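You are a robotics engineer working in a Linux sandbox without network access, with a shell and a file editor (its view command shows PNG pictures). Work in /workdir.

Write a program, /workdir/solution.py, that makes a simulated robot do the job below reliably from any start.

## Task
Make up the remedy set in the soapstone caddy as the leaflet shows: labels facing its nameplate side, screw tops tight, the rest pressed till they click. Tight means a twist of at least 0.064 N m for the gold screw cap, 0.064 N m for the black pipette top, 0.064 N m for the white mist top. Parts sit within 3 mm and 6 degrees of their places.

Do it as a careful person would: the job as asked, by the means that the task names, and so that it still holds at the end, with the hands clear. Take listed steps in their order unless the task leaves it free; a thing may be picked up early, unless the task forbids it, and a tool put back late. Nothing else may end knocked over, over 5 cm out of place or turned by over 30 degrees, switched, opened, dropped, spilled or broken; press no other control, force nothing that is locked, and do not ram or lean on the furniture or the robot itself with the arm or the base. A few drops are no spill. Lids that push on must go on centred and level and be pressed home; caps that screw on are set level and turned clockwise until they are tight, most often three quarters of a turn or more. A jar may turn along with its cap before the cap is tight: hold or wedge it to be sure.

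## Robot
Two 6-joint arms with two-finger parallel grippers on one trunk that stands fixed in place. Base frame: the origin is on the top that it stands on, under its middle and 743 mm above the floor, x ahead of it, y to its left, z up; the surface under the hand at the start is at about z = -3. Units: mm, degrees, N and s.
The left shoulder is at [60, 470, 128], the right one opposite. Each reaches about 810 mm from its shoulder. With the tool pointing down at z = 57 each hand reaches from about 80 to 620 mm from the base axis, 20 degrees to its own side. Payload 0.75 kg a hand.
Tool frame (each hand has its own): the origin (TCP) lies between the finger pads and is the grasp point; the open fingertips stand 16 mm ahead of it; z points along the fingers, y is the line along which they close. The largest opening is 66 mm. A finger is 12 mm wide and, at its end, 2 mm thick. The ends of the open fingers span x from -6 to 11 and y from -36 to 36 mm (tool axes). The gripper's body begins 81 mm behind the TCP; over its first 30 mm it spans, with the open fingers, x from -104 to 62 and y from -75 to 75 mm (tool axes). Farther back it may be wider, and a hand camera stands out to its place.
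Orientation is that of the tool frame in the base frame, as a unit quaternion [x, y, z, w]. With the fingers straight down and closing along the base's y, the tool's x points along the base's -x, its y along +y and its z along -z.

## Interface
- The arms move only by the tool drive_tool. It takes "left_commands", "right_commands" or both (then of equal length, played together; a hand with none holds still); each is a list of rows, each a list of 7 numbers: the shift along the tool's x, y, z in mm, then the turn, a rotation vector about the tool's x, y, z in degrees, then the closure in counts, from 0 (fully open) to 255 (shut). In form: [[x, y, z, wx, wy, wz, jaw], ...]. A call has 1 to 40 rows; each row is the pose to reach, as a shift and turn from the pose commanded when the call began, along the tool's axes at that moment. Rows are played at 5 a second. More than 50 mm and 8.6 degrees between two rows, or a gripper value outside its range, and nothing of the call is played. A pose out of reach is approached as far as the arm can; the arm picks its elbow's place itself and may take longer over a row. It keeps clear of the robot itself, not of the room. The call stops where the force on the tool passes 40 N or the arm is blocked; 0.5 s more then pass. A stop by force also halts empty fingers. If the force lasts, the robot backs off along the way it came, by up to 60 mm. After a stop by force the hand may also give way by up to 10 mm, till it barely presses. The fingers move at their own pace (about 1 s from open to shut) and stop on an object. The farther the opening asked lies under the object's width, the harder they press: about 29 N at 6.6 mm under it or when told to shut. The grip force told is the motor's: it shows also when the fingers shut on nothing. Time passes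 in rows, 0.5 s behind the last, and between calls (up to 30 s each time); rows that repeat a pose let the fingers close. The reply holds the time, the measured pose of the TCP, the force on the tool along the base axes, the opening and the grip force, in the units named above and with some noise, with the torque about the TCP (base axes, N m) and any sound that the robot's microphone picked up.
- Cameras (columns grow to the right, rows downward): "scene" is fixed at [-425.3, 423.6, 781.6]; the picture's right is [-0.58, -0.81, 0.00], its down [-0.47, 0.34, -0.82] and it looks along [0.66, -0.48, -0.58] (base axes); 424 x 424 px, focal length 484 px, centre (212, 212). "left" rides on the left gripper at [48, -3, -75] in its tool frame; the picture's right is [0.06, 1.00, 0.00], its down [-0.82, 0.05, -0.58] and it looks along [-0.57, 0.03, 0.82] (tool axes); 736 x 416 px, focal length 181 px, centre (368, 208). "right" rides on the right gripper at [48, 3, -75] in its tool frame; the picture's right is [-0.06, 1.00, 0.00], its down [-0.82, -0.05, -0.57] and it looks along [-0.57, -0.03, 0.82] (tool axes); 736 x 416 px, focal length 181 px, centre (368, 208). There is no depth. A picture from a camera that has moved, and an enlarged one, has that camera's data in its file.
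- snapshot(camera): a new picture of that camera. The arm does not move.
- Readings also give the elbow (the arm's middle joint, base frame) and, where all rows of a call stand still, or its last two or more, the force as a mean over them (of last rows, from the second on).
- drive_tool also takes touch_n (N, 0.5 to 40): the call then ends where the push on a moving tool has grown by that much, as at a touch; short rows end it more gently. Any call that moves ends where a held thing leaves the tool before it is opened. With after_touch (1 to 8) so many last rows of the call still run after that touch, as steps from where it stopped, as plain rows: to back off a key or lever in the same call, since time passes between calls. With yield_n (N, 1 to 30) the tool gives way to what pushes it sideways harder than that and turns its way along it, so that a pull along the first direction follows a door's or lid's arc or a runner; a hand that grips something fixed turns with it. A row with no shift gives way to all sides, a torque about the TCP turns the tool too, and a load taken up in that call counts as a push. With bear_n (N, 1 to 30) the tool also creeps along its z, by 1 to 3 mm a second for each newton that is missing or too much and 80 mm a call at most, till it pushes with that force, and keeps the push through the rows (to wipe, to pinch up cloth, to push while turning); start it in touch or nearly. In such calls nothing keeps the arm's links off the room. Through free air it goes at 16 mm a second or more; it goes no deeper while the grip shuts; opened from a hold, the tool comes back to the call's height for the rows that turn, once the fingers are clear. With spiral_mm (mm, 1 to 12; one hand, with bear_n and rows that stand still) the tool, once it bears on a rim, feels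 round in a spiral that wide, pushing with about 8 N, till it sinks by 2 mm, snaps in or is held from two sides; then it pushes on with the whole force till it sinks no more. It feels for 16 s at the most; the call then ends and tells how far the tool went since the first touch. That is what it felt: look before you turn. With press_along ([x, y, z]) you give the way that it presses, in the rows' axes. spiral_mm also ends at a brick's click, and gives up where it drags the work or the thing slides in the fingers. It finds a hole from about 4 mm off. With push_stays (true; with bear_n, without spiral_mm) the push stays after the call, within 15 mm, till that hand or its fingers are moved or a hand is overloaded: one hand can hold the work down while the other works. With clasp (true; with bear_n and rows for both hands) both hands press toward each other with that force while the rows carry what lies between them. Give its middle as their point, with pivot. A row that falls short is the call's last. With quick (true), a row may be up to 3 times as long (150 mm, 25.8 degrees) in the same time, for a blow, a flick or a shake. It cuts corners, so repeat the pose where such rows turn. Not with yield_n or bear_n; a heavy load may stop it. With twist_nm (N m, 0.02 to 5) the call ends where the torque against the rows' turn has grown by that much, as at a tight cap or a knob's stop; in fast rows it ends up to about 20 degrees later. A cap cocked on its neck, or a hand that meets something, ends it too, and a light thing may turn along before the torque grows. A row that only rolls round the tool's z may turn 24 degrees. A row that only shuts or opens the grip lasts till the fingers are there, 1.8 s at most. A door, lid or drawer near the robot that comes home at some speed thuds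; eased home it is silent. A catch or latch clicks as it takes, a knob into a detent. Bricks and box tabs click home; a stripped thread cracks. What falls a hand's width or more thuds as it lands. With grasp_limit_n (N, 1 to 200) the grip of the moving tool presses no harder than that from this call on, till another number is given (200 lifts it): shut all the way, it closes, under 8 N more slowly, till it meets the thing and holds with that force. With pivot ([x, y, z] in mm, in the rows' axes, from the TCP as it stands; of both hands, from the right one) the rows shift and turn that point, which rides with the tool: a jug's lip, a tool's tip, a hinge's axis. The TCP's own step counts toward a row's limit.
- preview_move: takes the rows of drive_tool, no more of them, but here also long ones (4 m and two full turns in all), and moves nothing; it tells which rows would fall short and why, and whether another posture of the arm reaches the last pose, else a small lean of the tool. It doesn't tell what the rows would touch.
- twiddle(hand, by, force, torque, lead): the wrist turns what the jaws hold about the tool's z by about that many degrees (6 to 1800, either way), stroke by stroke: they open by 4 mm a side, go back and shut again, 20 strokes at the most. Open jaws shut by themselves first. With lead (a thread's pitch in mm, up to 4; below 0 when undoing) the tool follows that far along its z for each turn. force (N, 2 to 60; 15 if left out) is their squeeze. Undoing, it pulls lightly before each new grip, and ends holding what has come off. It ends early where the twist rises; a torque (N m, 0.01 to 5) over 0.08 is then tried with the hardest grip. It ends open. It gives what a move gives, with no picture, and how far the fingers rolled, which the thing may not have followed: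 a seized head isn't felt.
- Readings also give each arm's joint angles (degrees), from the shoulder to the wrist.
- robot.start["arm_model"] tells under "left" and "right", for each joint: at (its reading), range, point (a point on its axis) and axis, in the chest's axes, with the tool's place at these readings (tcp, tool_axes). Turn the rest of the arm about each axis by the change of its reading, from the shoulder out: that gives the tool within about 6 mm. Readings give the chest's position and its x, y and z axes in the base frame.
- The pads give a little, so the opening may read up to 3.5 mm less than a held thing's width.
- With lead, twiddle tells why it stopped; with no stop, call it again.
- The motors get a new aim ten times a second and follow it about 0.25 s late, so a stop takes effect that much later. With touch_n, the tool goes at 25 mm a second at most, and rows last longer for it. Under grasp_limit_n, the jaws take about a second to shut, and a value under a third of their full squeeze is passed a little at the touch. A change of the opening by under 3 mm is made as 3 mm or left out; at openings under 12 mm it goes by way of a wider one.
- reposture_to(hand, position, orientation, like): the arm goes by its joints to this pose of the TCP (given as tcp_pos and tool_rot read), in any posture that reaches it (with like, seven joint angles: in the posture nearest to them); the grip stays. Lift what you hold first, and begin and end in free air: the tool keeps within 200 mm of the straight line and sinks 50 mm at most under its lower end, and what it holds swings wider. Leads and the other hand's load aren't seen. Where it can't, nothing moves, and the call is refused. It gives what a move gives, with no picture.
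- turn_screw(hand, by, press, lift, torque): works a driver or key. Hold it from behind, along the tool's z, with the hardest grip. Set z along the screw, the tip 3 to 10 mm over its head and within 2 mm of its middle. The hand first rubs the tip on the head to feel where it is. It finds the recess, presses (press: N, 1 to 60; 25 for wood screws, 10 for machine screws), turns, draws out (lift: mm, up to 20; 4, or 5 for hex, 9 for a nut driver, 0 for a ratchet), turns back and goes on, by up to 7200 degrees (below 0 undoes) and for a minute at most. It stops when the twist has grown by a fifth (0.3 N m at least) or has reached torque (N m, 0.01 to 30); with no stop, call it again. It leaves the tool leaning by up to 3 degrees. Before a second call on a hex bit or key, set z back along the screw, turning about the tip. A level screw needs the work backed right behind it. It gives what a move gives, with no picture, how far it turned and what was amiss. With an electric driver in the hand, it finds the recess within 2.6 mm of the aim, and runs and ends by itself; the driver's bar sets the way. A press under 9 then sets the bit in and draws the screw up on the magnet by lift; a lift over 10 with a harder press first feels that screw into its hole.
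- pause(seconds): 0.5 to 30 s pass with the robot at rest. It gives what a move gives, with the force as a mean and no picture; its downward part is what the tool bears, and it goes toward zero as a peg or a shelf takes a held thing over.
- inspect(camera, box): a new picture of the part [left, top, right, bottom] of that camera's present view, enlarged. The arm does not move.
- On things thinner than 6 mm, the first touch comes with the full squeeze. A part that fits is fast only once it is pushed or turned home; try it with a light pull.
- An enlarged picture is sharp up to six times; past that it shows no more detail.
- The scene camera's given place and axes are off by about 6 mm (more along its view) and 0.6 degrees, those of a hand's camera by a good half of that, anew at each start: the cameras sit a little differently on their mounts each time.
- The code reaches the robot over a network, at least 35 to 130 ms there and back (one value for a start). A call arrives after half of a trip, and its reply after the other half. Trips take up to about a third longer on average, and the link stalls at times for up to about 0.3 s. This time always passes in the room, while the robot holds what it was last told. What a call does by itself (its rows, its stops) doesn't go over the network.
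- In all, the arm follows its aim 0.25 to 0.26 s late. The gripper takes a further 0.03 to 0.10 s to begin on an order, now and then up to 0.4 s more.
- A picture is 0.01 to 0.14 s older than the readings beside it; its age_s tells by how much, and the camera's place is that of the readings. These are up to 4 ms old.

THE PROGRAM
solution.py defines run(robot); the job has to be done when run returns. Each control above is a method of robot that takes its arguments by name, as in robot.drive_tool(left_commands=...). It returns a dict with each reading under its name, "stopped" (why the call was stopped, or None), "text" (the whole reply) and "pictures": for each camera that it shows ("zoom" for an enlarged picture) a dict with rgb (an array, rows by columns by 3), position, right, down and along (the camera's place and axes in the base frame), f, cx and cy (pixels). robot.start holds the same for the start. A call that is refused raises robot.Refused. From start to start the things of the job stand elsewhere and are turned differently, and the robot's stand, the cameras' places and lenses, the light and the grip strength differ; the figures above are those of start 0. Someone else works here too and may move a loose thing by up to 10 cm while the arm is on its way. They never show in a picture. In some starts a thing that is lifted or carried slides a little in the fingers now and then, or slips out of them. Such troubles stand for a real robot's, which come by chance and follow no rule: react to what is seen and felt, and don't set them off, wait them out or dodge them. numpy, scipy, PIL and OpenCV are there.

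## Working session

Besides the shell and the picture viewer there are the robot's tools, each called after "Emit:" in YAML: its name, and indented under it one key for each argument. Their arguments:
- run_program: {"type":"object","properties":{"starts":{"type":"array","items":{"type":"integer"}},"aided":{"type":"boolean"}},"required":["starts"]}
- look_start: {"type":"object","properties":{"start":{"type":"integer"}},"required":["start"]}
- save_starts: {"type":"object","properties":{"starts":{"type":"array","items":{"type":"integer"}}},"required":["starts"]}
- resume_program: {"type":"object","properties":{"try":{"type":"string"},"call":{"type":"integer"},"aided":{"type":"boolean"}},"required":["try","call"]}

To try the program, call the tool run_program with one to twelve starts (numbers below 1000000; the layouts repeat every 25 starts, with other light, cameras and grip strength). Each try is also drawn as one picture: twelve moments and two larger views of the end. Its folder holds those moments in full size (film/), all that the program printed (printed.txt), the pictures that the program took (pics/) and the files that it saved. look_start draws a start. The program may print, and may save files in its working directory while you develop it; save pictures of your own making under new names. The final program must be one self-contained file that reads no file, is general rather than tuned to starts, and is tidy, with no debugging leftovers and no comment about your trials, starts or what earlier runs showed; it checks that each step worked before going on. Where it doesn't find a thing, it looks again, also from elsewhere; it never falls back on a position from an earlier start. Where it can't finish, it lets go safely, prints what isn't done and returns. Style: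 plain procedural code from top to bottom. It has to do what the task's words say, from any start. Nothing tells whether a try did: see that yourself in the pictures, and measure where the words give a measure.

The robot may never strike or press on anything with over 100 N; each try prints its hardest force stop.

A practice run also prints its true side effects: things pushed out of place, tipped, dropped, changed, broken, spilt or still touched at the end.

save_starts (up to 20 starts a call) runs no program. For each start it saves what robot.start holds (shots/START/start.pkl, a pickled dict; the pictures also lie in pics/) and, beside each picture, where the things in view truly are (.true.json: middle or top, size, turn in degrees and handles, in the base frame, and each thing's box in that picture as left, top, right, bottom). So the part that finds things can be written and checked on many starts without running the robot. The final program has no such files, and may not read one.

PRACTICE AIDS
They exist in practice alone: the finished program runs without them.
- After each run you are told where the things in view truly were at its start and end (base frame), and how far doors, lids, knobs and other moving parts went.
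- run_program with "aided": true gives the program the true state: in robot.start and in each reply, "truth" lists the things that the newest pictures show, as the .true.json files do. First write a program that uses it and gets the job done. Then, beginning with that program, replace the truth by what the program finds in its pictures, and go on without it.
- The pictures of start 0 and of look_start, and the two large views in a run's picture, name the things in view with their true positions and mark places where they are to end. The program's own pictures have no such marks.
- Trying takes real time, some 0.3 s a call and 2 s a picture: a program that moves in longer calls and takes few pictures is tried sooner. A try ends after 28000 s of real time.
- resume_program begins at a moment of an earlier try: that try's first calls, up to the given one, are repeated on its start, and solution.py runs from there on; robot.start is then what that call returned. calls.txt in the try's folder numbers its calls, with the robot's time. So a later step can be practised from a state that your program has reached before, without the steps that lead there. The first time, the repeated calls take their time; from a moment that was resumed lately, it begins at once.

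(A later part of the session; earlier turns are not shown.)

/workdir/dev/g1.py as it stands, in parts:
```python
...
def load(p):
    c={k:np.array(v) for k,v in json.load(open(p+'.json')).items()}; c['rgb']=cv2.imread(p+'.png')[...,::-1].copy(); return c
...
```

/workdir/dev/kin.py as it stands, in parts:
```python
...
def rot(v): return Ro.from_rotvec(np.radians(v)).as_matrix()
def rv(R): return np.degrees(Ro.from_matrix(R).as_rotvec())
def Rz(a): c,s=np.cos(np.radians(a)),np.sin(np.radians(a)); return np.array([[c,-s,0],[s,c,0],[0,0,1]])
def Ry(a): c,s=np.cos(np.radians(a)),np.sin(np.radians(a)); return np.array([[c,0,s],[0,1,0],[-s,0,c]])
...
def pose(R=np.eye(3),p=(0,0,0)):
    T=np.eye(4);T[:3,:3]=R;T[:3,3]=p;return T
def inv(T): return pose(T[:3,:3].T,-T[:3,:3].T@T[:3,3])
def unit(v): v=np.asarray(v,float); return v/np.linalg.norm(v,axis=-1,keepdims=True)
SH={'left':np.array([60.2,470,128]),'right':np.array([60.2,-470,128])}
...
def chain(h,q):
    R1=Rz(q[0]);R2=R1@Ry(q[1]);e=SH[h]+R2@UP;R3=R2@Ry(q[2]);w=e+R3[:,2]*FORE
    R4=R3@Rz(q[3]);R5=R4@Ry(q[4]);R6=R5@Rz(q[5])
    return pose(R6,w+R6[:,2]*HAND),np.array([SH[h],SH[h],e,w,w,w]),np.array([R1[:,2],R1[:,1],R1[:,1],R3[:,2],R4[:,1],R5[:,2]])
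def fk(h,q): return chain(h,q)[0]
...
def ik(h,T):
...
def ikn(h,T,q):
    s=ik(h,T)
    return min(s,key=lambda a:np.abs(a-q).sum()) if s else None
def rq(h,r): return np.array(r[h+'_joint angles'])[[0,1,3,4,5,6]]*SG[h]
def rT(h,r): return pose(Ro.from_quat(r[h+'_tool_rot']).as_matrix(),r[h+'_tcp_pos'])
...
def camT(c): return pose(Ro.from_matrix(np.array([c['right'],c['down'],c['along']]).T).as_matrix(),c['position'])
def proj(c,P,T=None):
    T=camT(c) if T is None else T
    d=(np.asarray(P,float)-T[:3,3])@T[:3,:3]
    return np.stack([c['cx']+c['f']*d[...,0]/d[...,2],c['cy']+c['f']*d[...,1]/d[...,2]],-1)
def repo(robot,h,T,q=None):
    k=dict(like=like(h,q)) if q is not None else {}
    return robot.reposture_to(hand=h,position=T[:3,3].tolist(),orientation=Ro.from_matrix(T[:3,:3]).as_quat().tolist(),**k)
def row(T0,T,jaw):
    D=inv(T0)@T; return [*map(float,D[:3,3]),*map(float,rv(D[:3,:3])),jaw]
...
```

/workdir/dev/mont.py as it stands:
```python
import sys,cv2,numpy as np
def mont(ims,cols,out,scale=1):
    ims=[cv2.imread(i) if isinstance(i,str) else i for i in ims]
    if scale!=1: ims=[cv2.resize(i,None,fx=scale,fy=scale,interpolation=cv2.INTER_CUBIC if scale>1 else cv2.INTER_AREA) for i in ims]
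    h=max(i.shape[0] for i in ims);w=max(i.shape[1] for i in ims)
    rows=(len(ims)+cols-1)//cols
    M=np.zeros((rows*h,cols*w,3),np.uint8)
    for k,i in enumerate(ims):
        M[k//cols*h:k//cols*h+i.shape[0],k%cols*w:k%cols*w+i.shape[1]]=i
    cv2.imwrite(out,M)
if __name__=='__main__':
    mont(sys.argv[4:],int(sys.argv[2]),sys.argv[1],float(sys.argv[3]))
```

View /workdir/v/a.png

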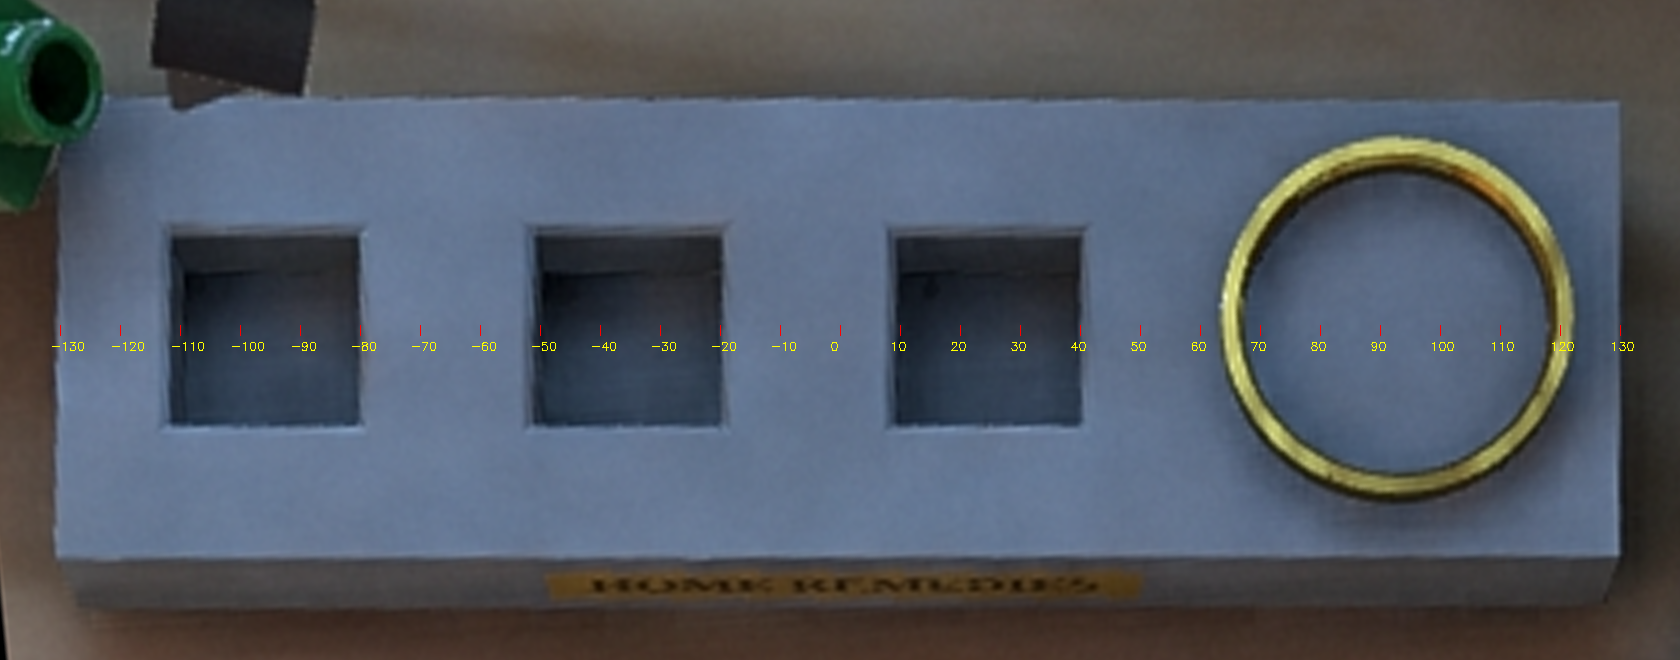

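View /workdir/v/b.png

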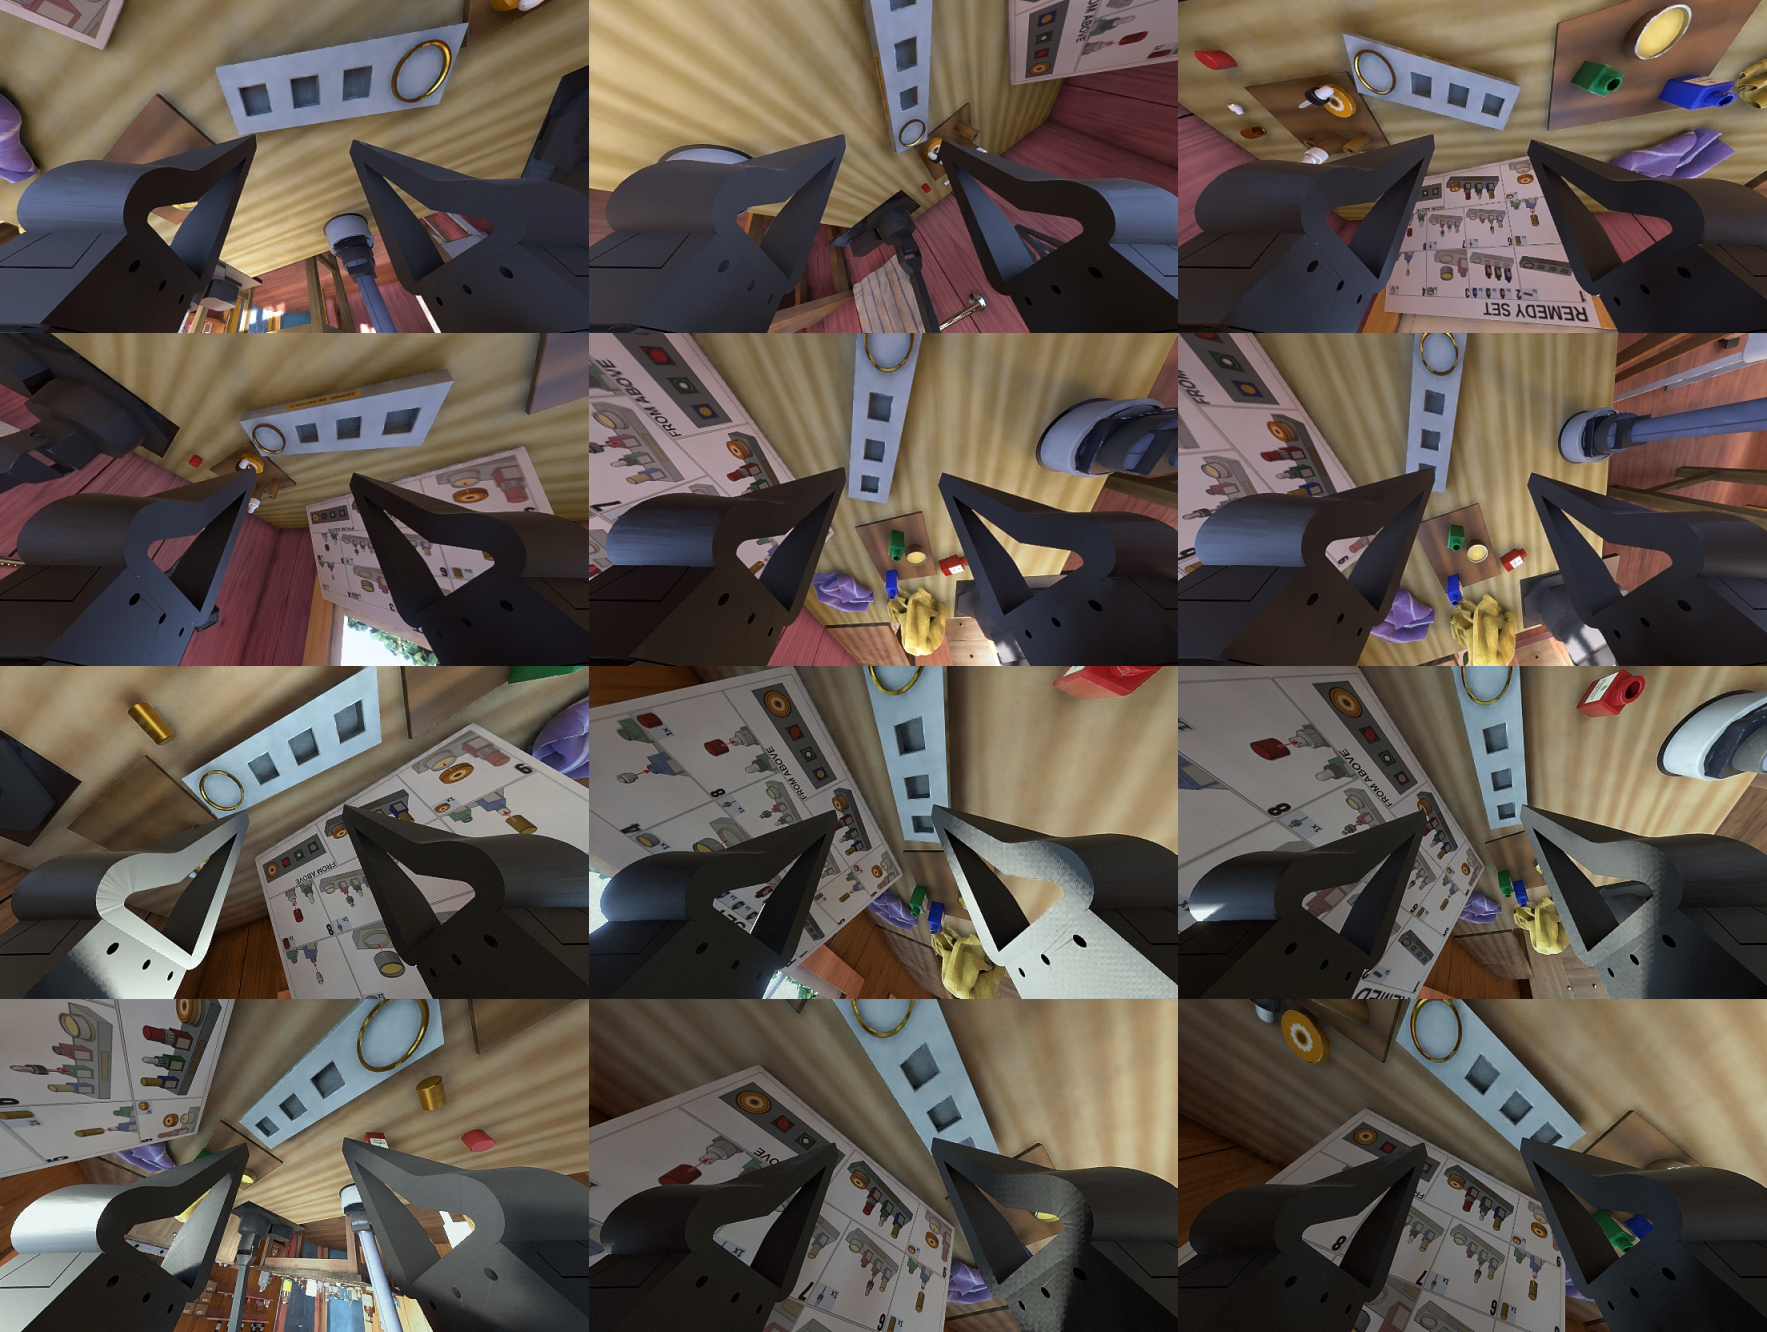

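```bash
cd /workdir; cat > dev/g2.py <<'E'
import cv2,pickle,numpy as np
from kin import *
from mont import mont
ims=[]
for h in ('left','right'):
    S=[pickle.load(open(f'/workdir/shots/{s}/start.pkl','rb')) for s in range(25)]
    print([s[h+'_width'] for s in S])
    E=[cv2.Canny(s['pictures'][h]['rgb'],20,60) for s in S]
    ims.append(cv2.cvtColor(np.uint8(np.clip(np.mean(E,0)*2,0,255)),8))
for h in ('left','right'):
    L=pickle.load(open('/workdir/runs/006_start9/log.pkl','rb'))[1:]
    E=[cv2.Canny(s['c']['rgb'],20,60) for s in L if s['h']==h]
    L=pickle.load(open('/workdir/runs/006_start23/log.pkl','rb'))[1:]
    E2=[cv2.Canny(s['c']['rgb'],20,60) for s in L if s['h']==h]
    ims.append(np.uint8(np.clip(np.dstack([np.mean(E,0),np.mean(E,0),np.mean(E2,0)])*1.5,0,255)))
mont(ims,2,'/workdir/v/a.png')
E
python3 dev/g2.py
```

```text
[66.0, 66.0, 65.9, 66.0, 65.9, 66.0, 66.0, 66.0, 65.9, 65.9, 66.0, 66.0, 66.1, 66.1, 66.0, 66.0, 66.1, 66.1, 66.0, 66.0, 65.9, 66.0, 66.0, 66.0, 66.0]
[66.0, 66.0, 65.9, 66.0, 65.9, 66.0, 66.0, 66.0, 65.9, 65.9, 66.0, 66.0, 66.1, 66.1, 66.0, 66.0, 66.1, 66.1, 66.0, 66.0, 65.9, 66.0, 66.0, 66.0, 66.0]
```

View /workdir/v/a.png

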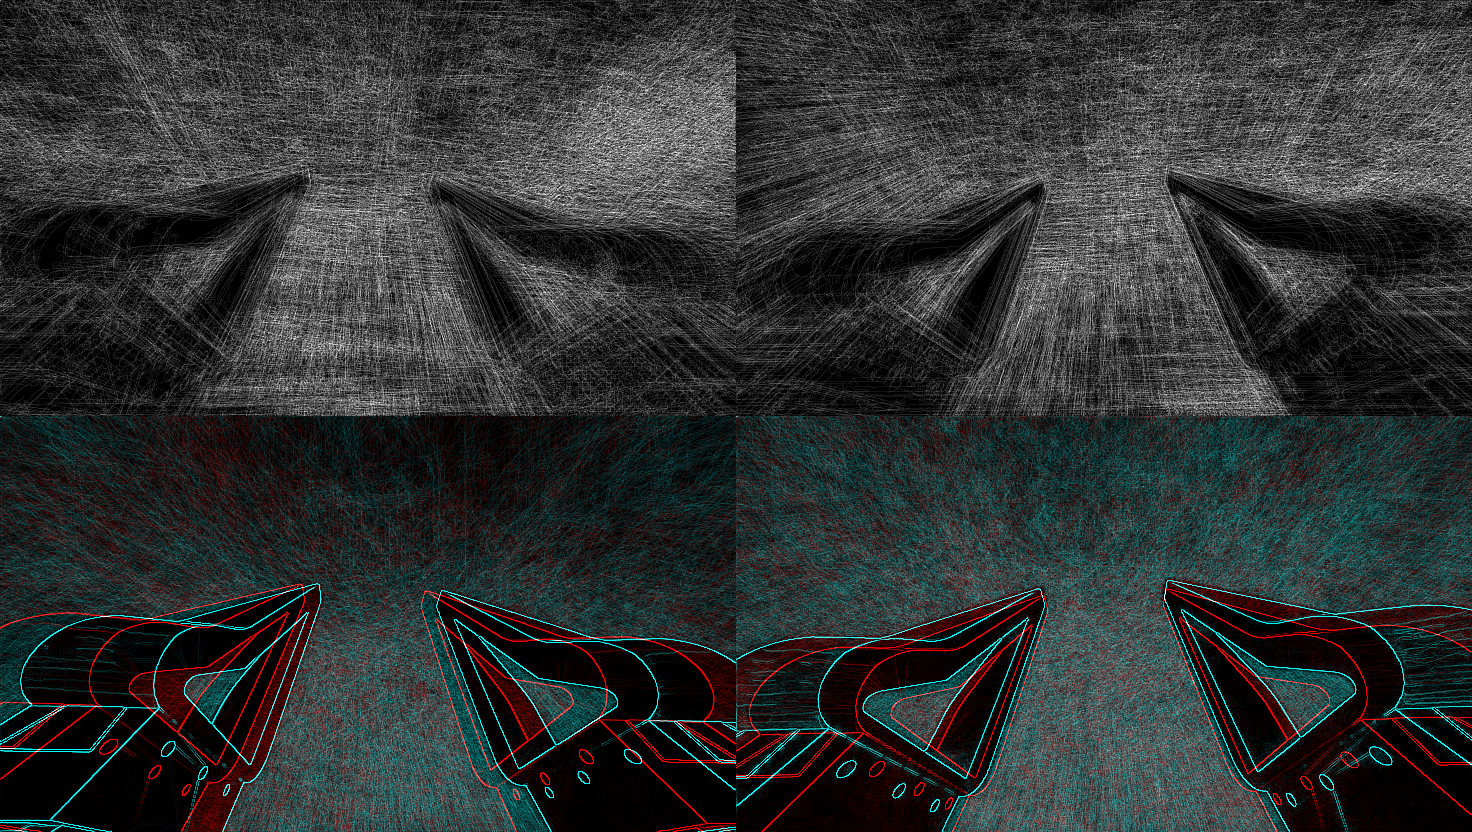

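```bash
cd /workdir; cat > dev/g3.py <<'E'
import cv2,pickle,sys,numpy as np
from kin import *
from mont import mont
np.set_printoptions(precision=2,suppress=True,linewidth=170)
def seg(a,b,step=4):
    a=np.array(a,float);b=np.array(b,float);n=max(2,int(np.linalg.norm(b-a)/step))
    t=(np.arange(n)+.5)[:,None]/n
    return np.hstack([a+t*(b-a),np.tile(unit(b-a),(n,1))])
def rect(x,y,w,h,z,step):
    c=[(x-w,y-h,z),(x+w,y-h,z),(x+w,y+h,z),(x-w,y+h,z)]
    return np.vstack([seg(c[i],c[(i+1)%4],step) for i in range(4)])
CAD=np.vstack([rect(0,0,130,38,28,5)]+[rect(x,0,15.8,15.8,27,5) for x in (-95,-35,25)])
def feat(c):
    f=np.log(cv2.GaussianBlur(c['rgb'].astype(np.float32),(0,0),.7)+12)
    m=f.mean(2,keepdims=True); return (f-m)*2+m
def samp(im,uv): return cv2.remap(im,np.float32(uv[...,0]-.5),np.float32(uv[...,1]-.5),cv2.INTER_LINEAR,borderMode=cv2.BORDER_REPLICATE)
def uvn(c,T,E):
    uv=proj(c,E[:,:3],T);t=unit(proj(c,E[:,:3]+.1*E[:,3:],T)-uv);return uv,t[:,::-1]*[-1,1]
def search(F,uv,n,sig):
    s=np.arange(-int(5*sig+3),int(5*sig+3)+1)*.5;t=n[:,::-1]*[-1,1]
    P=sum(samp(F,uv[:,None]+s[None,:,None]*n[:,None]+k*t[:,None]) for k in (-1,0,1))/3
    g=np.linalg.norm(P[:,2:]-P[:,:-2],axis=-1);s=s[2:-2];a,b,d=g[:,:-2],g[:,1:-1],g[:,2:]
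    sc=(b>=a)*(b>d)*b*b/(b*b+.15**2)*np.exp(-.5*(s/sig)**2)
    k=sc.argmax(1);i=np.arange(len(k))
    return s[k]+.25*(a-d)[i,k]/((a-2*b+d)[i,k]-1e-9).clip(None,-1e-6),sc[i,k]
def inb(uv): return (uv[...,0]>3)&(uv[...,0]<733)&(uv[...,1]>3)&(uv[...,1]<165+np.minimum(30,.2*np.maximum(0,abs(uv[...,0]-370)-70)))
def dT(x): return pose(rot(x[3:]),x[:3])
def fit(c,F,T,E):
    for sig in (6,4,3,2,2,1.5,1,1):
        uv,n=uvn(c,T,E);d,w=search(F,uv,n,sig);w=w*inb(uv);d=np.clip(d,-20,20)
        J=np.array([((proj(c,E[:,:3],T@dT(np.eye(6)[k]*.01))-uv)*n).sum(1)*100 for k in range(6)]).T
        x=np.zeros(6)
        for it in range(4):
            ww=w/(1+((d-J@x)/(.4*sig))**2);H=J.T@(J*ww[:,None])
            x=np.linalg.solve(H+np.diag([.01]*3+[.1]*3),J.T@(ww*d))
        T=T@dT(x)
    return T,ww.sum(),inb(uv).sum(),H
def coarse(c,F,Tt,X,E):
    gx=cv2.Sobel(F,-1,1,0)/8;gy=cv2.Sobel(F,-1,0,1)/8
    M=[]
    for a in np.arange(8)*np.pi/8:
        g=np.linalg.norm(gx*np.cos(a)+gy*np.sin(a),axis=2)-1.5*np.linalg.norm(-gx*np.sin(a)+gy*np.cos(a),axis=2)
        g=g.clip(0).astype(np.float32);M.append(cv2.GaussianBlur(cv2.dilate(g*g/(g*g+.12**2),np.ones((3,3))),(0,0),2))
    M=np.array(M);best=[]
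    for rz in range(-8,9,2):
      for dz in (-12,0,12):
        T=Tt@dT(np.array([0,0,dz,0,0,rz]))@X
        uv,n=uvn(c,T,E);o=np.round(np.arctan2(n[:,1],n[:,0])/np.pi*8).astype(int)%8
        g=np.mgrid[-7:7.1:.5,-7:7.1:.5].reshape(2,-1).T
        Rs=Ro.from_rotvec(np.radians(g@X[:2,:3])).as_matrix()
        d=np.einsum('pi,hij->hpj',(E[:,:3]-T[:3,3])@T[:3,:3],Rs)
        u=d[...,:2]/d[...,2:]*c['f']+[368,208];ok=inb(u);u=np.where(ok[...,None],u,0).astype(int)
        sc=(M[o,u[...,1],u[...,0]]*ok).sum(1);k=sc.argmax();best.append((sc[k],T@pose(Rs[k])))
    best.sort(key=lambda a:-a[0])
    return max((fit(c,F,T,E) for s,T in best[:3]),key=lambda a:a[1])
if __name__=='__main__':
  for run in sys.argv[1:]:
    L=pickle.load(open(f'/workdir/runs/{run}/log.pkl','rb'));st=L[0]
    t=[t for t in st['truth'] if 'caddy' in t['name']][0]
    C=pose(Rz(t['yaw']),np.array(t['centre'])-[0,0,17])
    E=np.hstack([CAD[:,:3]@C[:3,:3].T+C[:3,3],CAD[:,3:]@C[:3,:3].T]);out=[]
    for e in L[1:]:
        h=e['h']
        if h=='scene':continue
        X={'left':pose(rot([-28.09,-26.45,83.63]),[48.8,-4.25,-75.05]),'right':pose(rot([-26.88,-28.53,90.2]),[48.2,2.85,-74.25])}[h]
        c=e['c'];Tt=camT(c)@inv(X);F=feat(c)
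        T,s,n,H=coarse(c,F,Tt,X,E)
        D=inv(Tt)@T@inv(X);q=ikn(h,Tt,rq(h,e['r']))
        out.append(dict(h=h,q=q,Tt=Tt,T=T,X=X,s=s,n=n,H=H,cmd=e['cmd'],r=e['r']))
        if len(out)%4==0: print(h,q.round(),'%.2f %d'%(s/max(n,1),n),(T@inv(X))[:3,3]-Tt[:3,3],rv(D[:3,:3]),Tt[:3,:3]@rv(D[:3,:3]))
    pickle.dump(out,open(f'/workdir/runs/{run}/fit.pkl','wb'))
E
cd dev; time python3 g3.py 006_start9 006_start23
```

```text
left [-69.  18.  81.   4.  53. -30.] 0.69 206 [ -7.46 -14.82   8.44] [ 0.31 -1.19 -3.82] [-1.87  0.93  3.43]
left [-64.  16.  76.   7.  64.   4.] 0.66 186 [ -6.03 -14.55   8.46] [ 0.53 -0.49 -3.61] [-1.59  1.41  3.  ]
left [-77.  21.  75.  21.  61. -71.] 0.72 190 [ -6.69 -16.02   6.41] [ 0.8  -0.49 -3.6 ] [-2.23  0.82  2.87]
left [-64.  34.  50.   0.  93. -87.] 0.67 130 [  0.74 -13.88   4.03] [ 0.83  0.86 -3.26] [-1.18  0.57  3.22]
left [-54.  13.  85. -29.  66.  52.] 0.68 162 [-4.58 -8.56  9.32] [-0.8  -1.64 -4.  ] [-0.86  1.56  4.01]
left [-64.  27.  58.  -4.  79.  78.] 0.74 140 [-6.93 -2.51  2.31] [-2.43 -2.11 -3.17] [-3.38  1.    2.81]
left [-63.  23.  69.   7.  79. -50.] 0.71 202 [ -4.6 -15.    5.8] [ 0.88 -0.6  -3.42] [-1.59 -0.07  3.21]
left [-74.  41.  47.  20.  84. -51.] 0.70 206 [ -6.45 -14.39   2.95] [ 1.08 -0.87 -3.37] [-2.46 -0.22  2.67]
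left [-66.  18.  88.  -4.  57.  93.] 0.69 130 [-6.88 -5.42  5.33] [-1.61 -0.96 -3.79] [-2.09  1.33  3.44]
right [44. 16. 80. 11. 89. 70.] 0.73 206 [ 2.83 -6.13 -2.49] [-0.22  2.17 -1.9 ] [1.55 1.7  1.75]
right [ 25. -12. 130.  47.  41.  89.] 0.73 171 [ 1.93 -2.66 -1.13] [ 0.76  1.15 -1.03] [ 0.92 -0.25  1.43]
right [ 64.  15.  74.  -1.  98. 130.] 0.70 155 [  2.87 -11.33  -1.6 ] [ 1.06  1.57 -2.5 ] [1.1  1.91 2.23]
right [ 64.  38.  46.  -3. 103.   6.] 0.73 104 [ 4.9  -5.77  0.51] [-2.62  1.06 -2.48] [0.53 3.08 2.09]
right [ 26.  -5. 107.  34.  68. -52.] 0.72 156 [2.26 1.48 2.4 ] [-1.44  0.06 -1.39] [0.55 0.36 1.89]
right [  67.   38.   38.   -4.  112. -154.] 0.79 139 [-2.06 -8.55 -1.69] [ 0.42 -0.6  -2.19] [-0.06  1.07  2.04]
right [ 78.  43.  48. -24. 107. -42.] 0.68 145 [ 0.47 -6.59 -3.24] [-1.04 -0.04 -2.09] [-1.01  1.64  1.31]
right [ 50.   3.  85.  14.  90. -69.] 0.74 187 [ 5.23 -6.06 -2.52] [-2.02 -2.58 -1.68] [1.6  2.67 1.96]
right [  64.   23.   73.  -15.   97. -140.] 0.72 129 [-0.67 -9.07 -2.14] [ 1.13 -1.1  -1.95] [0.34 2.01 1.46]
left [-58.  38.  36. -13. 100. 107.] 0.53 206 [-23.26   6.23   2.46] [-3.21  2.23  2.99] [-3.02 -3.36 -1.94]
left [-54.  47.  36. -20.  81.  55.] 0.60 124 [ 3.15  3.34 10.5 ] [ 1.08 -2.28  0.7 ] [-1.93  1.33 -1.17]
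left [-70.  20.  92.  25.  29.  17.] 0.65 100 [14.8   6.9   0.54] [ 2.59  1.53 -3.22] [0.9  3.73 2.16]
left [-56.   3. 106. -15.  49. -62.] 0.59 183 [4.5  5.72 5.55] [ 0.2   4.27 -2.87] [-1.3   4.93  0.75]
left [-70.  14.  77.  15.  55.  42.] 0.54 154 [20.14  3.42 -2.13] [ 5.69 -1.75 -3.23] [0.23 6.76 0.33]
left [ -67.    3.  105.   11.   35. -155.] 0.68 140 [ 8.35  7.4  -2.07] [-3.95  0.4  -3.72] [-0.67  5.32  0.93]
left [ -75.   25.   76.   19.   63. -110.] 0.65 127 [ 2.74  9.98 -2.59] [-2.55  3.18 -1.37] [0.33 4.23 0.73]
left [-65.  37.  37.  -2.  94. -42.] 0.57 203 [26.09  0.23  3.44] [ 2.91  9.73 -0.87] [ 1.21 10.04 -1.28]
left [ -77.   19.   91.   33.   42. -115.] 0.65 144 [ 7.97 11.63 -4.31] [-2.79  1.8  -2.5 ] [0.93 3.62 1.83]
right [ 49.   8.  92.  14.  69. -97.] 0.65 155 [-1.83 -1.23  0.95] [0.79 1.33 4.3 ] [-0.44 -0.23 -4.54]
right [ 77.  50.  32. -30. 116.  76.] 0.69 206 [-2.29 -2.38  0.3 ] [-1.    1.26  4.1 ] [ 2.69 -0.6  -3.44]
right [ 66. -18. 117. -16.  59. 157.] 0.74 146 [ 1.59 -0.76 -0.73] [0.88 1.4  5.02] [ 3.07  2.21 -3.69]
right [ 56.  39.  38.   4. 114. -90.] 0.72 171 [ 0.15 -3.87 -0.13] [ 0.92 -0.09  4.51] [ 0.1  -0.98 -4.49]
right [ 40.  23.  62.  14. 102.  36.] 0.67 206 [-6.13 -2.61  0.11] [-1.   -0.45  4.52] [-0.15  0.14 -4.64]
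right [ 72.  24.  65. -15.  96. -54.] 0.75 133 [ 2.35 -4.46 -1.23] [-0.26 -0.61  4.39] [ 1.33 -0.17 -4.23]
right [ 62.  44.  37. -10. 111.  77.] 0.69 197 [-1.26 -1.89 -1.28] [-0.63  1.66  4.2 ] [ 1.29  0.3  -4.36]
right [ 74.  12.  86. -29.  72. 112.] 0.73 175 [ 0.23 -3.8  -0.53] [-0.31  2.51  5.03] [ 3.81  2.24 -3.5 ]
right [  55.   -1.   91.   -2.   90. -124.] 0.73 206 [ 2.17 -2.93 -3.25] [1.16 0.05 4.63] [ 1.28 -0.23 -4.59]
real	1m18.114s
user	1m12.850s
sys	0m4.151s
```

```bash
cd /workdir; cat > dev/g4.py <<'E'
import pickle,sys,numpy as np
from kin import *
np.set_printoptions(precision=2,suppress=True,linewidth=190)
def twist(T,p,a): return np.r_[T[:3,:3].T@np.cross(a,T[:3,3]-p)*np.pi/180,T[:3,:3].T@a]
def grav(h,q):
    T,P,A=chain(h,q)
    ms=[(0.8,.3*P[1]+.7*P[2],1),(.75,(P[2]+P[3])/2,2),(.7,P[3]+T[:3,2]*90-T[:3,0]*10,5)]
    return np.array([sum(np.cross(p-P[j],[0,0,-9.81*m])@A[j]/1000 for m,p,k in ms if k>=j) for j in range(6)])
def cols(e,use):
    h,q=e['h'],e['q'];T,P,A=chain(h,q);C=T@e['X'];J=[twist(C,P[j],A[j]) for j in range(6)];g=grav(h,q)
    qc=ikn(h,e['cmd'],q)
    D={'off':J[1:5],'base':[np.r_[C[k,:3],0,0,0] for k in range(3)]+[twist(C,P[0],np.eye(3)[k]) for k in range(3)],
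       'camt':[np.r_[e['X'][k,:3],0,0,0] for k in range(3)],'o6':[J[5]],'camr':[twist(C,T[:3,3],T[:3,k]) for k in range(2)],
       'grav':[J[j]*g[j] for j in range(1,5)],'sign':[J[j]*np.tanh(g[j]/.02) for j in range(3,6)],'scale':[J[j]*q[j]/100 for j in range(6)],
       'sin':[J[j]*f(np.radians(q[j])) for j in range(6) for f in (np.sin,np.cos)],'fr':[J[j]*np.tanh((qc-q)[j]/.05) for j in range(6)],
       'dir':[J[j]*np.sign(e['dq'][j]) for j in range(6)],
       'len':[np.r_[C[:3,:3].T@unit(v),0,0,0] for v in (P[2]-P[1],P[3]-P[2])]}
    return np.array([c for u in use for c in D[u]]).T,[len(D[u]) for u in use]
if __name__=='__main__':
 for run in sys.argv[1:]:
  L=pickle.load(open(f'/workdir/runs/{run}/fit.pkl','rb'))
  for a,b in zip(L[-1:]+L,L): b['dq']=b['q']-a['q']
  for h in SH:
    E=[e for e in L if e['h']==h and e['s']/e['n']>.58][1:];print(run,h,len(E))
    B=['off','base','camt','o6']
    for use in (B,B+['camr'],B+['grav'],B+['sign'],B+['scale'],B+['sin'],B+['fr'],B+['dir'],B+['len'],B+['grav','sign'],B+['grav','sign','dir'],B+['grav','sign','dir','sin']):
        Js=np.array([cols(e,use)[0] for e in E]);ns=cols(E[0],use)[1]
        y=np.array([np.r_[D[:3,3],rv(D[:3,:3])] for D in [inv(e['Tt']@e['X'])@e['T'] for e in E]])
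        W=np.array([np.linalg.cholesky(e['H']/e['s']).T for e in E]);w=np.ones(len(E))
        for it in range(5):
            A=((W@Js)*w[:,None,None]).reshape(-1,Js.shape[2]);b=(np.einsum('nij,nj->ni',W,y)*w[:,None]).ravel()
            x=np.linalg.solve(A.T@A+.005*np.eye(A.shape[1]),A.T@b);r=y-Js@x;px=np.linalg.norm(np.einsum('nij,nj->ni',W,r),axis=1);w=1/np.sqrt(1+(px/2/np.median(px))**2)
        print('%-22s'%'+'.join(use[4:]),'%.2f'%np.median(px),np.median(abs(r),0),x if use==B or len(use)==7 else x[14:26])
E
cd dev; python3 g4.py 006_start9 006_start23
```

```text
006_start9 left 33
                       0.35 [2.63 1.53 0.95 0.44 0.44 0.44] [  0.29  -0.55  -0.48  -1.59 -11.37  -3.48   1.92  -0.15   0.48   0.67  -2.36  -4.21  -0.54  -2.44]
camr                   0.25 [2.25 1.01 0.7  0.37 0.45 0.33] [-0.35 -0.28]
grav                   0.27 [2.05 1.38 0.98 0.44 0.38 0.3 ] [ 0.01 -0.38 -1.2  -0.69]
sign                   0.32 [2.73 1.39 0.89 0.42 0.41 0.42] [-0.03 -0.01  0.03]
scale                  0.31 [1.89 1.49 0.67 0.36 0.38 0.34] [-0.25  0.77  0.57  0.57  0.92 -0.  ]
sin                    0.29 [2.09 1.49 0.82 0.42 0.4  0.32] [-0.12  0.08  0.6   0.33 -0.2  -0.28  0.25 -0.43 -0.08 -0.33 -0.06 -0.07]
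fr                     0.32 [2.92 1.62 1.09 0.41 0.49 0.46] [-0.01  0.13 -0.    0.01  0.01 -0.02]
dir                    0.31 [2.54 1.81 0.77 0.4  0.43 0.44] [-0.01  0.07  0.04 -0.01  0.03 -0.02]
len                    0.34 [2.62 1.72 0.79 0.41 0.42 0.42] [ 0.41 -0.73]
grav+sign              0.26 [2.06 1.37 0.96 0.43 0.37 0.31] [ 0.02 -0.45 -1.25 -0.55  0.   -0.02  0.07]
grav+sign+dir          0.26 [1.9  1.55 0.78 0.41 0.36 0.31] [ -0.49   0.79  -0.54  -1.55 -10.54  -4.74   0.06   0.65   0.82   0.67  -1.85  -4.18  -4.45  -2.46  -0.01  -0.36  -1.1   -0.58  -0.01  -0.02   0.06  -0.01   0.05   0.02  -0.01   0.01  -0.02]
grav+sign+dir+sin      0.26 [1.9  1.71 0.84 0.34 0.42 0.29] [-0.05 -0.35 -1.46 -0.35 -0.   -0.02  0.11 -0.    0.05  0.02 -0.   -0.  ]
006_start9 right 35
                       0.29 [1.62 1.33 1.21 0.36 0.4  0.24] [ 0.3  -0.01  1.07  0.94  5.08 -4.48 -2.53  0.79 -0.05 -0.05 -1.93  0.18  1.88 -1.87]
camr                   0.24 [1.6  1.32 0.98 0.32 0.4  0.25] [-0.02  0.26]
grav                   0.23 [1.47 1.52 1.   0.29 0.32 0.2 ] [0.01 0.12 0.67 0.37]
sign                   0.26 [1.5  1.36 1.16 0.34 0.35 0.22] [ 0.02  0.02 -0.07]
scale                  0.24 [1.47 1.52 0.9  0.35 0.32 0.21] [-0.2  -0.49 -0.6  -0.36 -0.39 -0.03]
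sin                    0.22 [1.75 1.34 0.72 0.31 0.34 0.26] [-0.18  0.31 -0.65 -0.66  0.18  0.45 -0.15 -0.32  0.03  0.24 -0.03  0.05]
fr                     0.28 [1.49 1.31 1.15 0.36 0.37 0.24] [-0.01 -0.11 -0.02 -0.01 -0.01 -0.04]
dir                    0.27 [1.49 1.37 1.14 0.36 0.37 0.24] [-0.01  0.01 -0.02 -0.01 -0.01 -0.03]
len                    0.24 [1.49 1.38 1.02 0.36 0.35 0.2 ] [-1.7  -1.68]
grav+sign              0.22 [1.46 1.46 0.97 0.27 0.31 0.21] [ 0.01  0.1   0.66  0.25  0.    0.03 -0.03]
grav+sign+dir          0.21 [1.29 1.57 0.85 0.29 0.29 0.22] [ 0.39  0.07  1.13  0.8   5.28 -4.46 -0.89  0.89 -0.39 -0.02 -2.25  0.18  4.04 -1.83 -0.    0.05  0.68  0.36  0.01  0.03 -0.04 -0.01  0.   -0.02 -0.   -0.01 -0.04]
grav+sign+dir+sin      0.20 [1.44 1.53 0.63 0.29 0.31 0.25] [ 0.11 -0.18  0.62  0.43  0.01  0.02 -0.02 -0.    0.01 -0.01 -0.01 -0.02]
006_start23 left 17
                       0.36 [2.63 2.23 1.72 0.63 0.74 0.28] [ 1.98 -0.17 -3.93  1.14  4.9   0.26  1.08 -2.   -0.04  1.31  0.06  4.04 -2.14  1.82]
camr                   0.29 [2.83 1.69 1.25 0.44 0.7  0.24] [-0.25  0.28]
grav                   0.35 [2.44 2.49 1.49 0.64 0.7  0.23] [-0.02  0.32 -0.61 -0.56]
sign                   0.36 [2.64 2.21 1.64 0.6  0.78 0.31] [ 0.    0.05 -0.03]
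scale                  0.26 [2.57 2.14 1.57 0.45 0.72 0.26] [-1.17 -1.11 -0.81  0.26  0.03 -0.09]
sin                    0.27 [2.68 2.22 1.89 0.45 0.72 0.29] [-1.44 -0.26 -0.89 -0.14 -0.19  0.54  0.04 -0.65 -0.05  0.01 -0.05 -0.07]
fr                     0.26 [2.63 2.25 1.58 0.56 0.7  0.35] [ 0.01 -0.34 -0.01 -0.   -0.02 -0.07]
dir                    0.30 [2.65 2.24 1.67 0.61 0.75 0.33] [-0.01 -0.01 -0.   -0.06 -0.01 -0.04]
len                    0.34 [2.43 2.35 1.54 0.56 0.75 0.29] [-1.69 -1.13]
grav+sign              0.32 [2.59 2.44 1.5  0.59 0.72 0.28] [-0.03  0.26 -0.98 -0.66  0.03  0.06 -0.03]
grav+sign+dir          0.25 [2.47 2.34 1.58 0.59 0.78 0.3 ] [ 1.31 -1.47 -3.91  1.16  3.54  0.71  0.51 -1.06  0.56  1.44  0.29  4.31 -3.03  1.96 -0.02  0.29 -1.37 -0.41  0.01  0.06 -0.05 -0.01  0.    0.01 -0.08 -0.01  0.01]
grav+sign+dir+sin      0.22 [2.86 2.39 1.8  0.49 0.76 0.29] [-0.07  0.5  -1.59  0.18 -0.01  0.02 -0.02 -0.01  0.04  0.07 -0.05 -0.02]
006_start23 right 34
                       0.27 [2.02 3.02 1.83 0.7  0.39 0.2 ] [-0.21  0.24  0.47 -0.39  1.71 -3.16  0.09  0.18  0.27  0.15  3.45 -0.3   1.11  4.75]
camr                   0.24 [1.97 2.1  1.31 0.47 0.4  0.2 ] [-0.11  0.35]
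grav                   0.27 [1.87 3.   1.83 0.68 0.37 0.2 ] [ 0.01 -0.12  0.2   0.07]
sign                   0.28 [1.97 3.   1.84 0.71 0.4  0.18] [-0.01 -0.01 -0.06]
scale                  0.26 [1.83 3.02 1.55 0.65 0.41 0.22] [-0.06  0.01 -0.35 -0.26 -0.05 -0.06]
sin                    0.27 [1.68 2.98 1.6  0.63 0.36 0.23] [-0.51 -0.38 -0.11 -0.32  0.21  0.34 -0.2   0.09 -0.81  0.06 -0.04 -0.02]
fr                     0.27 [1.95 3.03 1.81 0.68 0.38 0.19] [-0.    0.09  0.01 -0.02  0.01  0.01]
dir                    0.27 [1.93 3.   1.74 0.67 0.42 0.22] [-0.    0.04  0.01 -0.02  0.01 -0.01]
len                    0.25 [2.17 2.98 1.53 0.72 0.43 0.22] [-1.27 -1.27]
grav+sign              0.27 [1.89 3.05 1.8  0.67 0.39 0.18] [ 0.01 -0.1   0.48 -0.04 -0.02  0.02 -0.1 ]
grav+sign+dir          0.27 [1.93 3.08 1.71 0.65 0.42 0.21] [-0.19  1.2   0.47 -0.37  1.83 -2.51  0.24  0.29  0.2   0.12  3.36 -0.33  1.8   4.7  -0.   -0.26  0.35 -0.12 -0.03  0.03 -0.11 -0.01  0.03  0.   -0.03  0.01 -0.03]
grav+sign+dir+sin      0.23 [1.77 2.96 1.52 0.67 0.35 0.18] [-0.18 -0.13  0.55 -0.31 -0.04  0.03 -0.15 -0.01  0.02  0.01 -0.03  0.01]
```

```bash
cd /workdir; cat > dev/g5.py <<'E'
from g4 import *
for run in sys.argv[1:]:
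  L=pickle.load(open(f'/workdir/runs/{run}/fit.pkl','rb'))
  for h in SH:
    E=[e for e in L if e['h']==h];d=[];t=[];g=[];mv=[]
    for e,p in zip(E[1:],E):
        q=ikn(h,rT(h,e['r']),e['q']);d.append(ikn(h,e['cmd'],q)-q);t.append(jac(h,q).T@np.r_[e['r'][h+'_contact_force'],e['r'][h+'_ft_torque']]);g.append(grav(h,q));mv.append(np.sign(q-p['q']))
    d,t,g,mv=map(np.array,(d,t,g,mv));print(run,h)
    for j in range(6):
        A=np.c_[t[:,j],g[:,j],np.ones(len(d))];x=np.linalg.lstsq(A,d[:,j],rcond=1e-6)[0]
        print(j,'d mean %.2f sd %.2f max %.2f along %.2f  tau max %.2f'%(d[:,j].mean(),d[:,j].std(),abs(d[:,j]).max(),(d*mv)[:,j].mean(),abs(t[:,j]).max()),x.round(3).tolist(),'%.3f'%(d[:,j]-A@x).std())
E
cd dev; python3 g5.py 006_start9 006_start23
```

```text
006_start9 left
0 d mean -0.01 sd 0.20 max 0.42 along 0.18  tau max 2.17 [0.069, 0.0, -0.037] 0.192
1 d mean -1.49 sd 1.10 max 2.86 along 1.13  tau max 4.17 [0.305, 0.538, -5.636] 0.609
2 d mean -0.26 sd 0.57 max 1.50 along 0.46  tau max 6.88 [-0.095, -0.459, 1.187] 0.343
3 d mean -0.03 sd 0.34 max 0.78 along 0.25  tau max 0.82 [0.225, -1.018, 0.023] 0.249
4 d mean -0.11 sd 0.30 max 0.62 along 0.21  tau max 5.65 [0.04, -0.312, -0.096] 0.237
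5 d mean -0.05 sd 0.34 max 0.79 along 0.28  tau max 0.12 [-3.143, -3.675, -0.005] 0.308
006_start9 right
0 d mean 0.01 sd 0.21 max 0.54 along 0.19  tau max 2.27 [-0.026, 0.0, 0.002] 0.212
1 d mean -1.15 sd 0.93 max 2.67 along 0.83  tau max 3.76 [0.345, 0.061, -1.745] 0.717
2 d mean -0.34 sd 0.58 max 1.36 along 0.49  tau max 6.66 [-0.11, -0.051, -0.152] 0.228
3 d mean 0.06 sd 0.24 max 0.84 along 0.17  tau max 0.54 [-0.03, -1.527, 0.026] 0.163
4 d mean 0.01 sd 0.31 max 0.75 along 0.23  tau max 5.41 [0.042, -1.079, -0.002] 0.250
5 d mean 0.07 sd 0.33 max 0.58 along 0.29  tau max 0.13 [-4.64, -5.999, 0.013] 0.292
006_start23 left
0 d mean -0.01 sd 0.19 max 0.31 along 0.17  tau max 2.73 [0.029, 0.0, -0.013] 0.185
1 d mean -1.38 sd 1.09 max 2.87 along 0.96  tau max 3.79 [0.332, 0.313, -3.9] 0.725
2 d mean -0.41 sd 0.63 max 1.64 along 0.48  tau max 6.34 [-0.091, 0.728, -2.758] 0.387
3 d mean -0.06 sd 0.28 max 0.73 along 0.24  tau max 0.50 [0.196, -1.224, -0.056] 0.213
4 d mean 0.00 sd 0.43 max 0.87 along 0.33  tau max 5.55 [0.046, -1.496, 0.149] 0.316
5 d mean -0.02 sd 0.39 max 0.70 along 0.34  tau max 0.09 [-4.908, -1.105, -0.041] 0.329
006_start23 right
0 d mean -0.02 sd 0.16 max 0.34 along 0.14  tau max 2.15 [-0.075, 0.0, -0.037] 0.155
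1 d mean -1.20 sd 0.93 max 2.83 along 0.76  tau max 2.71 [0.419, 0.137, -2.296] 0.687
2 d mean -0.35 sd 0.47 max 1.52 along 0.41  tau max 5.28 [-0.098, 0.163, -0.838] 0.209
3 d mean 0.04 sd 0.26 max 0.56 along 0.19  tau max 0.58 [0.055, -0.971, 0.062] 0.206
4 d mean 0.01 sd 0.30 max 0.80 along 0.24  tau max 4.62 [0.05, -1.105, -0.019] 0.247
5 d mean -0.05 sd 0.33 max 0.60 along 0.29  tau max 0.07 [-6.156, -3.125, -0.007] 0.235
```

```bash
cd /workdir; cat > solution.py <<'E'
import sys,pickle; sys.path.insert(0,'/workdir/dev')
from kin import *
np.set_printoptions(precision=2,suppress=True,linewidth=190)
def run(robot):
    h='right';log=[]
    D=Ry(180)
    for p in ([300,-10,130],[300,-200,130],[260,-470,130]):
        T=pose(D,p);q0=ik(h,T)[0];r=repo(robot,h,T,q0);cmd=T
        def go(qs,tag):
            nonlocal cmd
            r=robot.drive_tool(right_commands=[row(cmd,fk(h,q),0) for q in qs]);cmd=fk(h,qs[-1])
            q=ikn(h,rT(h,r),q0);log.append((tag,q0,qs[-1],q,r));return r
        go([q0],'start');go([q0]*5,'wait')
        for a in list(np.arange(.5,3.1,.5))+list(np.arange(2.5,-3.1,-.5))+list(np.arange(-2.5,.1,.5)):
            go([q0+a*np.array([.4,-1,.6,.5,.5,.5])],'loop')
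        for rep in range(3):
            go([q0+np.random.default_rng(rep).normal(size=6)*[2,1,1,2,2,2]*k for k in (.5,1)],'away')
            go([q0+np.random.default_rng(rep).normal(size=6)*[2,1,1,2,2,2]*.5,q0],'back')
            go([q0+np.array([.6,2.2,1.2,.8,.8,.8])*(1-k/16)*(-1)**(k//2) for k in range(17)],'dither')
    pickle.dump(log,open('log.pkl','wb'))
E
cat > dev/g6.py <<'E'
from g4 import *
L=pickle.load(open(sys.argv[1],'rb'));h='right'
for k,(tag,q0,qc,q,r) in enumerate(L):
    if k<35 or tag!='loop' or k%3==0: print(tag,(qc-q0)[1].round(1),q-qc,(rT(h,r)-fk(h,qc))[:3,3].round(1),r[h+'_contact_force'])
E
```

```text
(no output)
```

Emit:
run_program:
  starts: [9]

```text
start 9: the program crashed; ended at 26 s after 30 calls; force stops 0; side effects: none; picture: runs/007_start9/film.png
truly, at the start (base frame, mm): soapstone caddy middle [310.0, -79.0, 15.0], turned -110.0 degrees; blue square bottle middle [347.0, 294.0, 40.0], turned -83.0 degrees; green square bottle middle [316.0, 155.0, 40.0], turned 157.0 degrees; red square bottle middle [183.0, 268.0, 13.0], turned 114.0 degrees; open balm tin middle [277.0, 215.0, 18.0], turned -83.0 degrees; roller ball insert middle [306.0, -518.0, 6.0], turned -13.0 degrees; gold screw cap middle [358.0, -537.0, 11.0], turned -81.0 degrees; black pipette top middle [301.0, -295.0, 31.0], turned 102.0 degrees; white mist top middle [394.0, -341.0, 57.0], turned -89.0 degrees; red dust cap middle [232.0, -440.0, 11.0], turned 95.0 degrees; orange tin lid middle [314.0, -277.0, 12.0], turned -89.0 degrees; yellow t-shirt middle [294.0, 480.0, 33.0], its own corners (two of the hem, then the upper outer ends) [[233.0, 473.0, 0.0], [290.0, 482.0, 0.0], [333.0, 389.0, -1.0], [246.0, 547.0, -1.0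]], the middle of its top edge [378.0, 470.0, 0.0], 19% lying open; cap holder middle [352.0, -342.0, 29.0], turned -89.0 degrees; purple cloth middle [529.0, 354.0, 16.0], its own corners [[556.0, 395.0, 1.0], [604.0, 275.0, -1.0], [516.0, 377.0, 39.0], [482.0, 451.0, -1.0]], 27% lying open; bottle board middle [317.0, 220.0, 2.0], turned -83.0 degrees; leaflet middle [601.0, -55.0, 131.0], turned -78.0 degrees
truly, at the end (base frame, mm): soapstone caddy middle [310.0, -79.0, 15.0], turned -110.0 degrees; blue square bottle middle [347.0, 294.0, 40.0], turned -83.0 degrees; green square bottle middle [316.0, 155.0, 40.0], turned 157.0 degrees; red square bottle middle [183.0, 268.0, 13.0], turned 114.0 degrees; open balm tin middle [277.0, 215.0, 18.0], turned -83.0 degrees; gold screw cap middle [358.0, -537.0, 11.0], turned -81.0 degrees; black pipette top middle [301.0, -295.0, 31.0], turned 102.0 degrees; white mist top middle [394.0, -341.0, 57.0], turned -89.0 degrees; red dust cap middle [232.0, -440.0, 11.0], turned 95.0 degrees; orange tin lid middle [314.0, -277.0, 12.0], turned -89.0 degrees; bottle board middle [317.0, 220.0, 2.0], turned -83.0 degrees; yellow t-shirt middle [294.0, 480.0, 33.0], its own corners (two of the hem, then the upper outer ends) [[233.0, 473.0, 0.0], [290.0, 482.0, 0.0], [333.0, 389.0, -1.0], [246.0, 547.0, -1.0]], the middle of its top edge [378.0, 470.0, 0.0], 19% lying open; leaflet middle [601.0, -55.0, 131.0], turned -78.0 degrees; purple cloth middle [529.0, 354.0, 16.0], its own corners [[556.0, 395.0, 1.0], [604.0, 275.0, -1.0], [516.0, 377.0, 39.0], [482.0, 451.0, -1.0]], 27% lying open; cap holder middle [352.0, -342.0, 29.0], turned -89.0 degrees
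Traceback (most recent call last):
  File "solution.py", line 19, in run
    go([q0+np.array([.6,2.2,1.2,.8,.8,.8])*(1-k/16)*(-1)**(k//2) for k in range(17)],'dither')
    ~~^^^^^^^^^^^^^^^^^^^^^^^^^^^^^^^^^^^^^^^^^^^^^^^^^^^^^^^^^^^^^^^^^^^^^^^^^^^^^^^^^^^^^^^^
  File "solution.py", line 11, in go
    r=robot.drive_tool(right_commands=[row(cmd,fk(h,q),0) for q in qs]);cmd=fk(h,qs[-1])
Refused: row 3 steps farther than a row can; nothing moved
```

```bash
cd /workdir/dev; python3 g6.py ../runs/007_start9/log.pkl
```

```text
Traceback (most recent call last):
  File "/workdir/dev/g6.py", line 2, in <module>
    L=pickle.load(open(sys.argv[1],'rb'));h='right'
                  ~~~~^^^^^^^^^^^^^^^^^^
FileNotFoundError: [Errno 2] No such file or directory: '../runs/007_start9/log.pkl'
```

```bash
cd /workdir; sed -i 's/\*(-1)\*\*(k\/\/2) for k in range(17)/*np.sin(k*np.pi\/2) for k in range(17)/; s/\[.6,2.2,1.2,.8,.8,.8\]/[.6,2.2,-1.4,.8,.8,.8]/' solution.py
```

```text
(no output)
```

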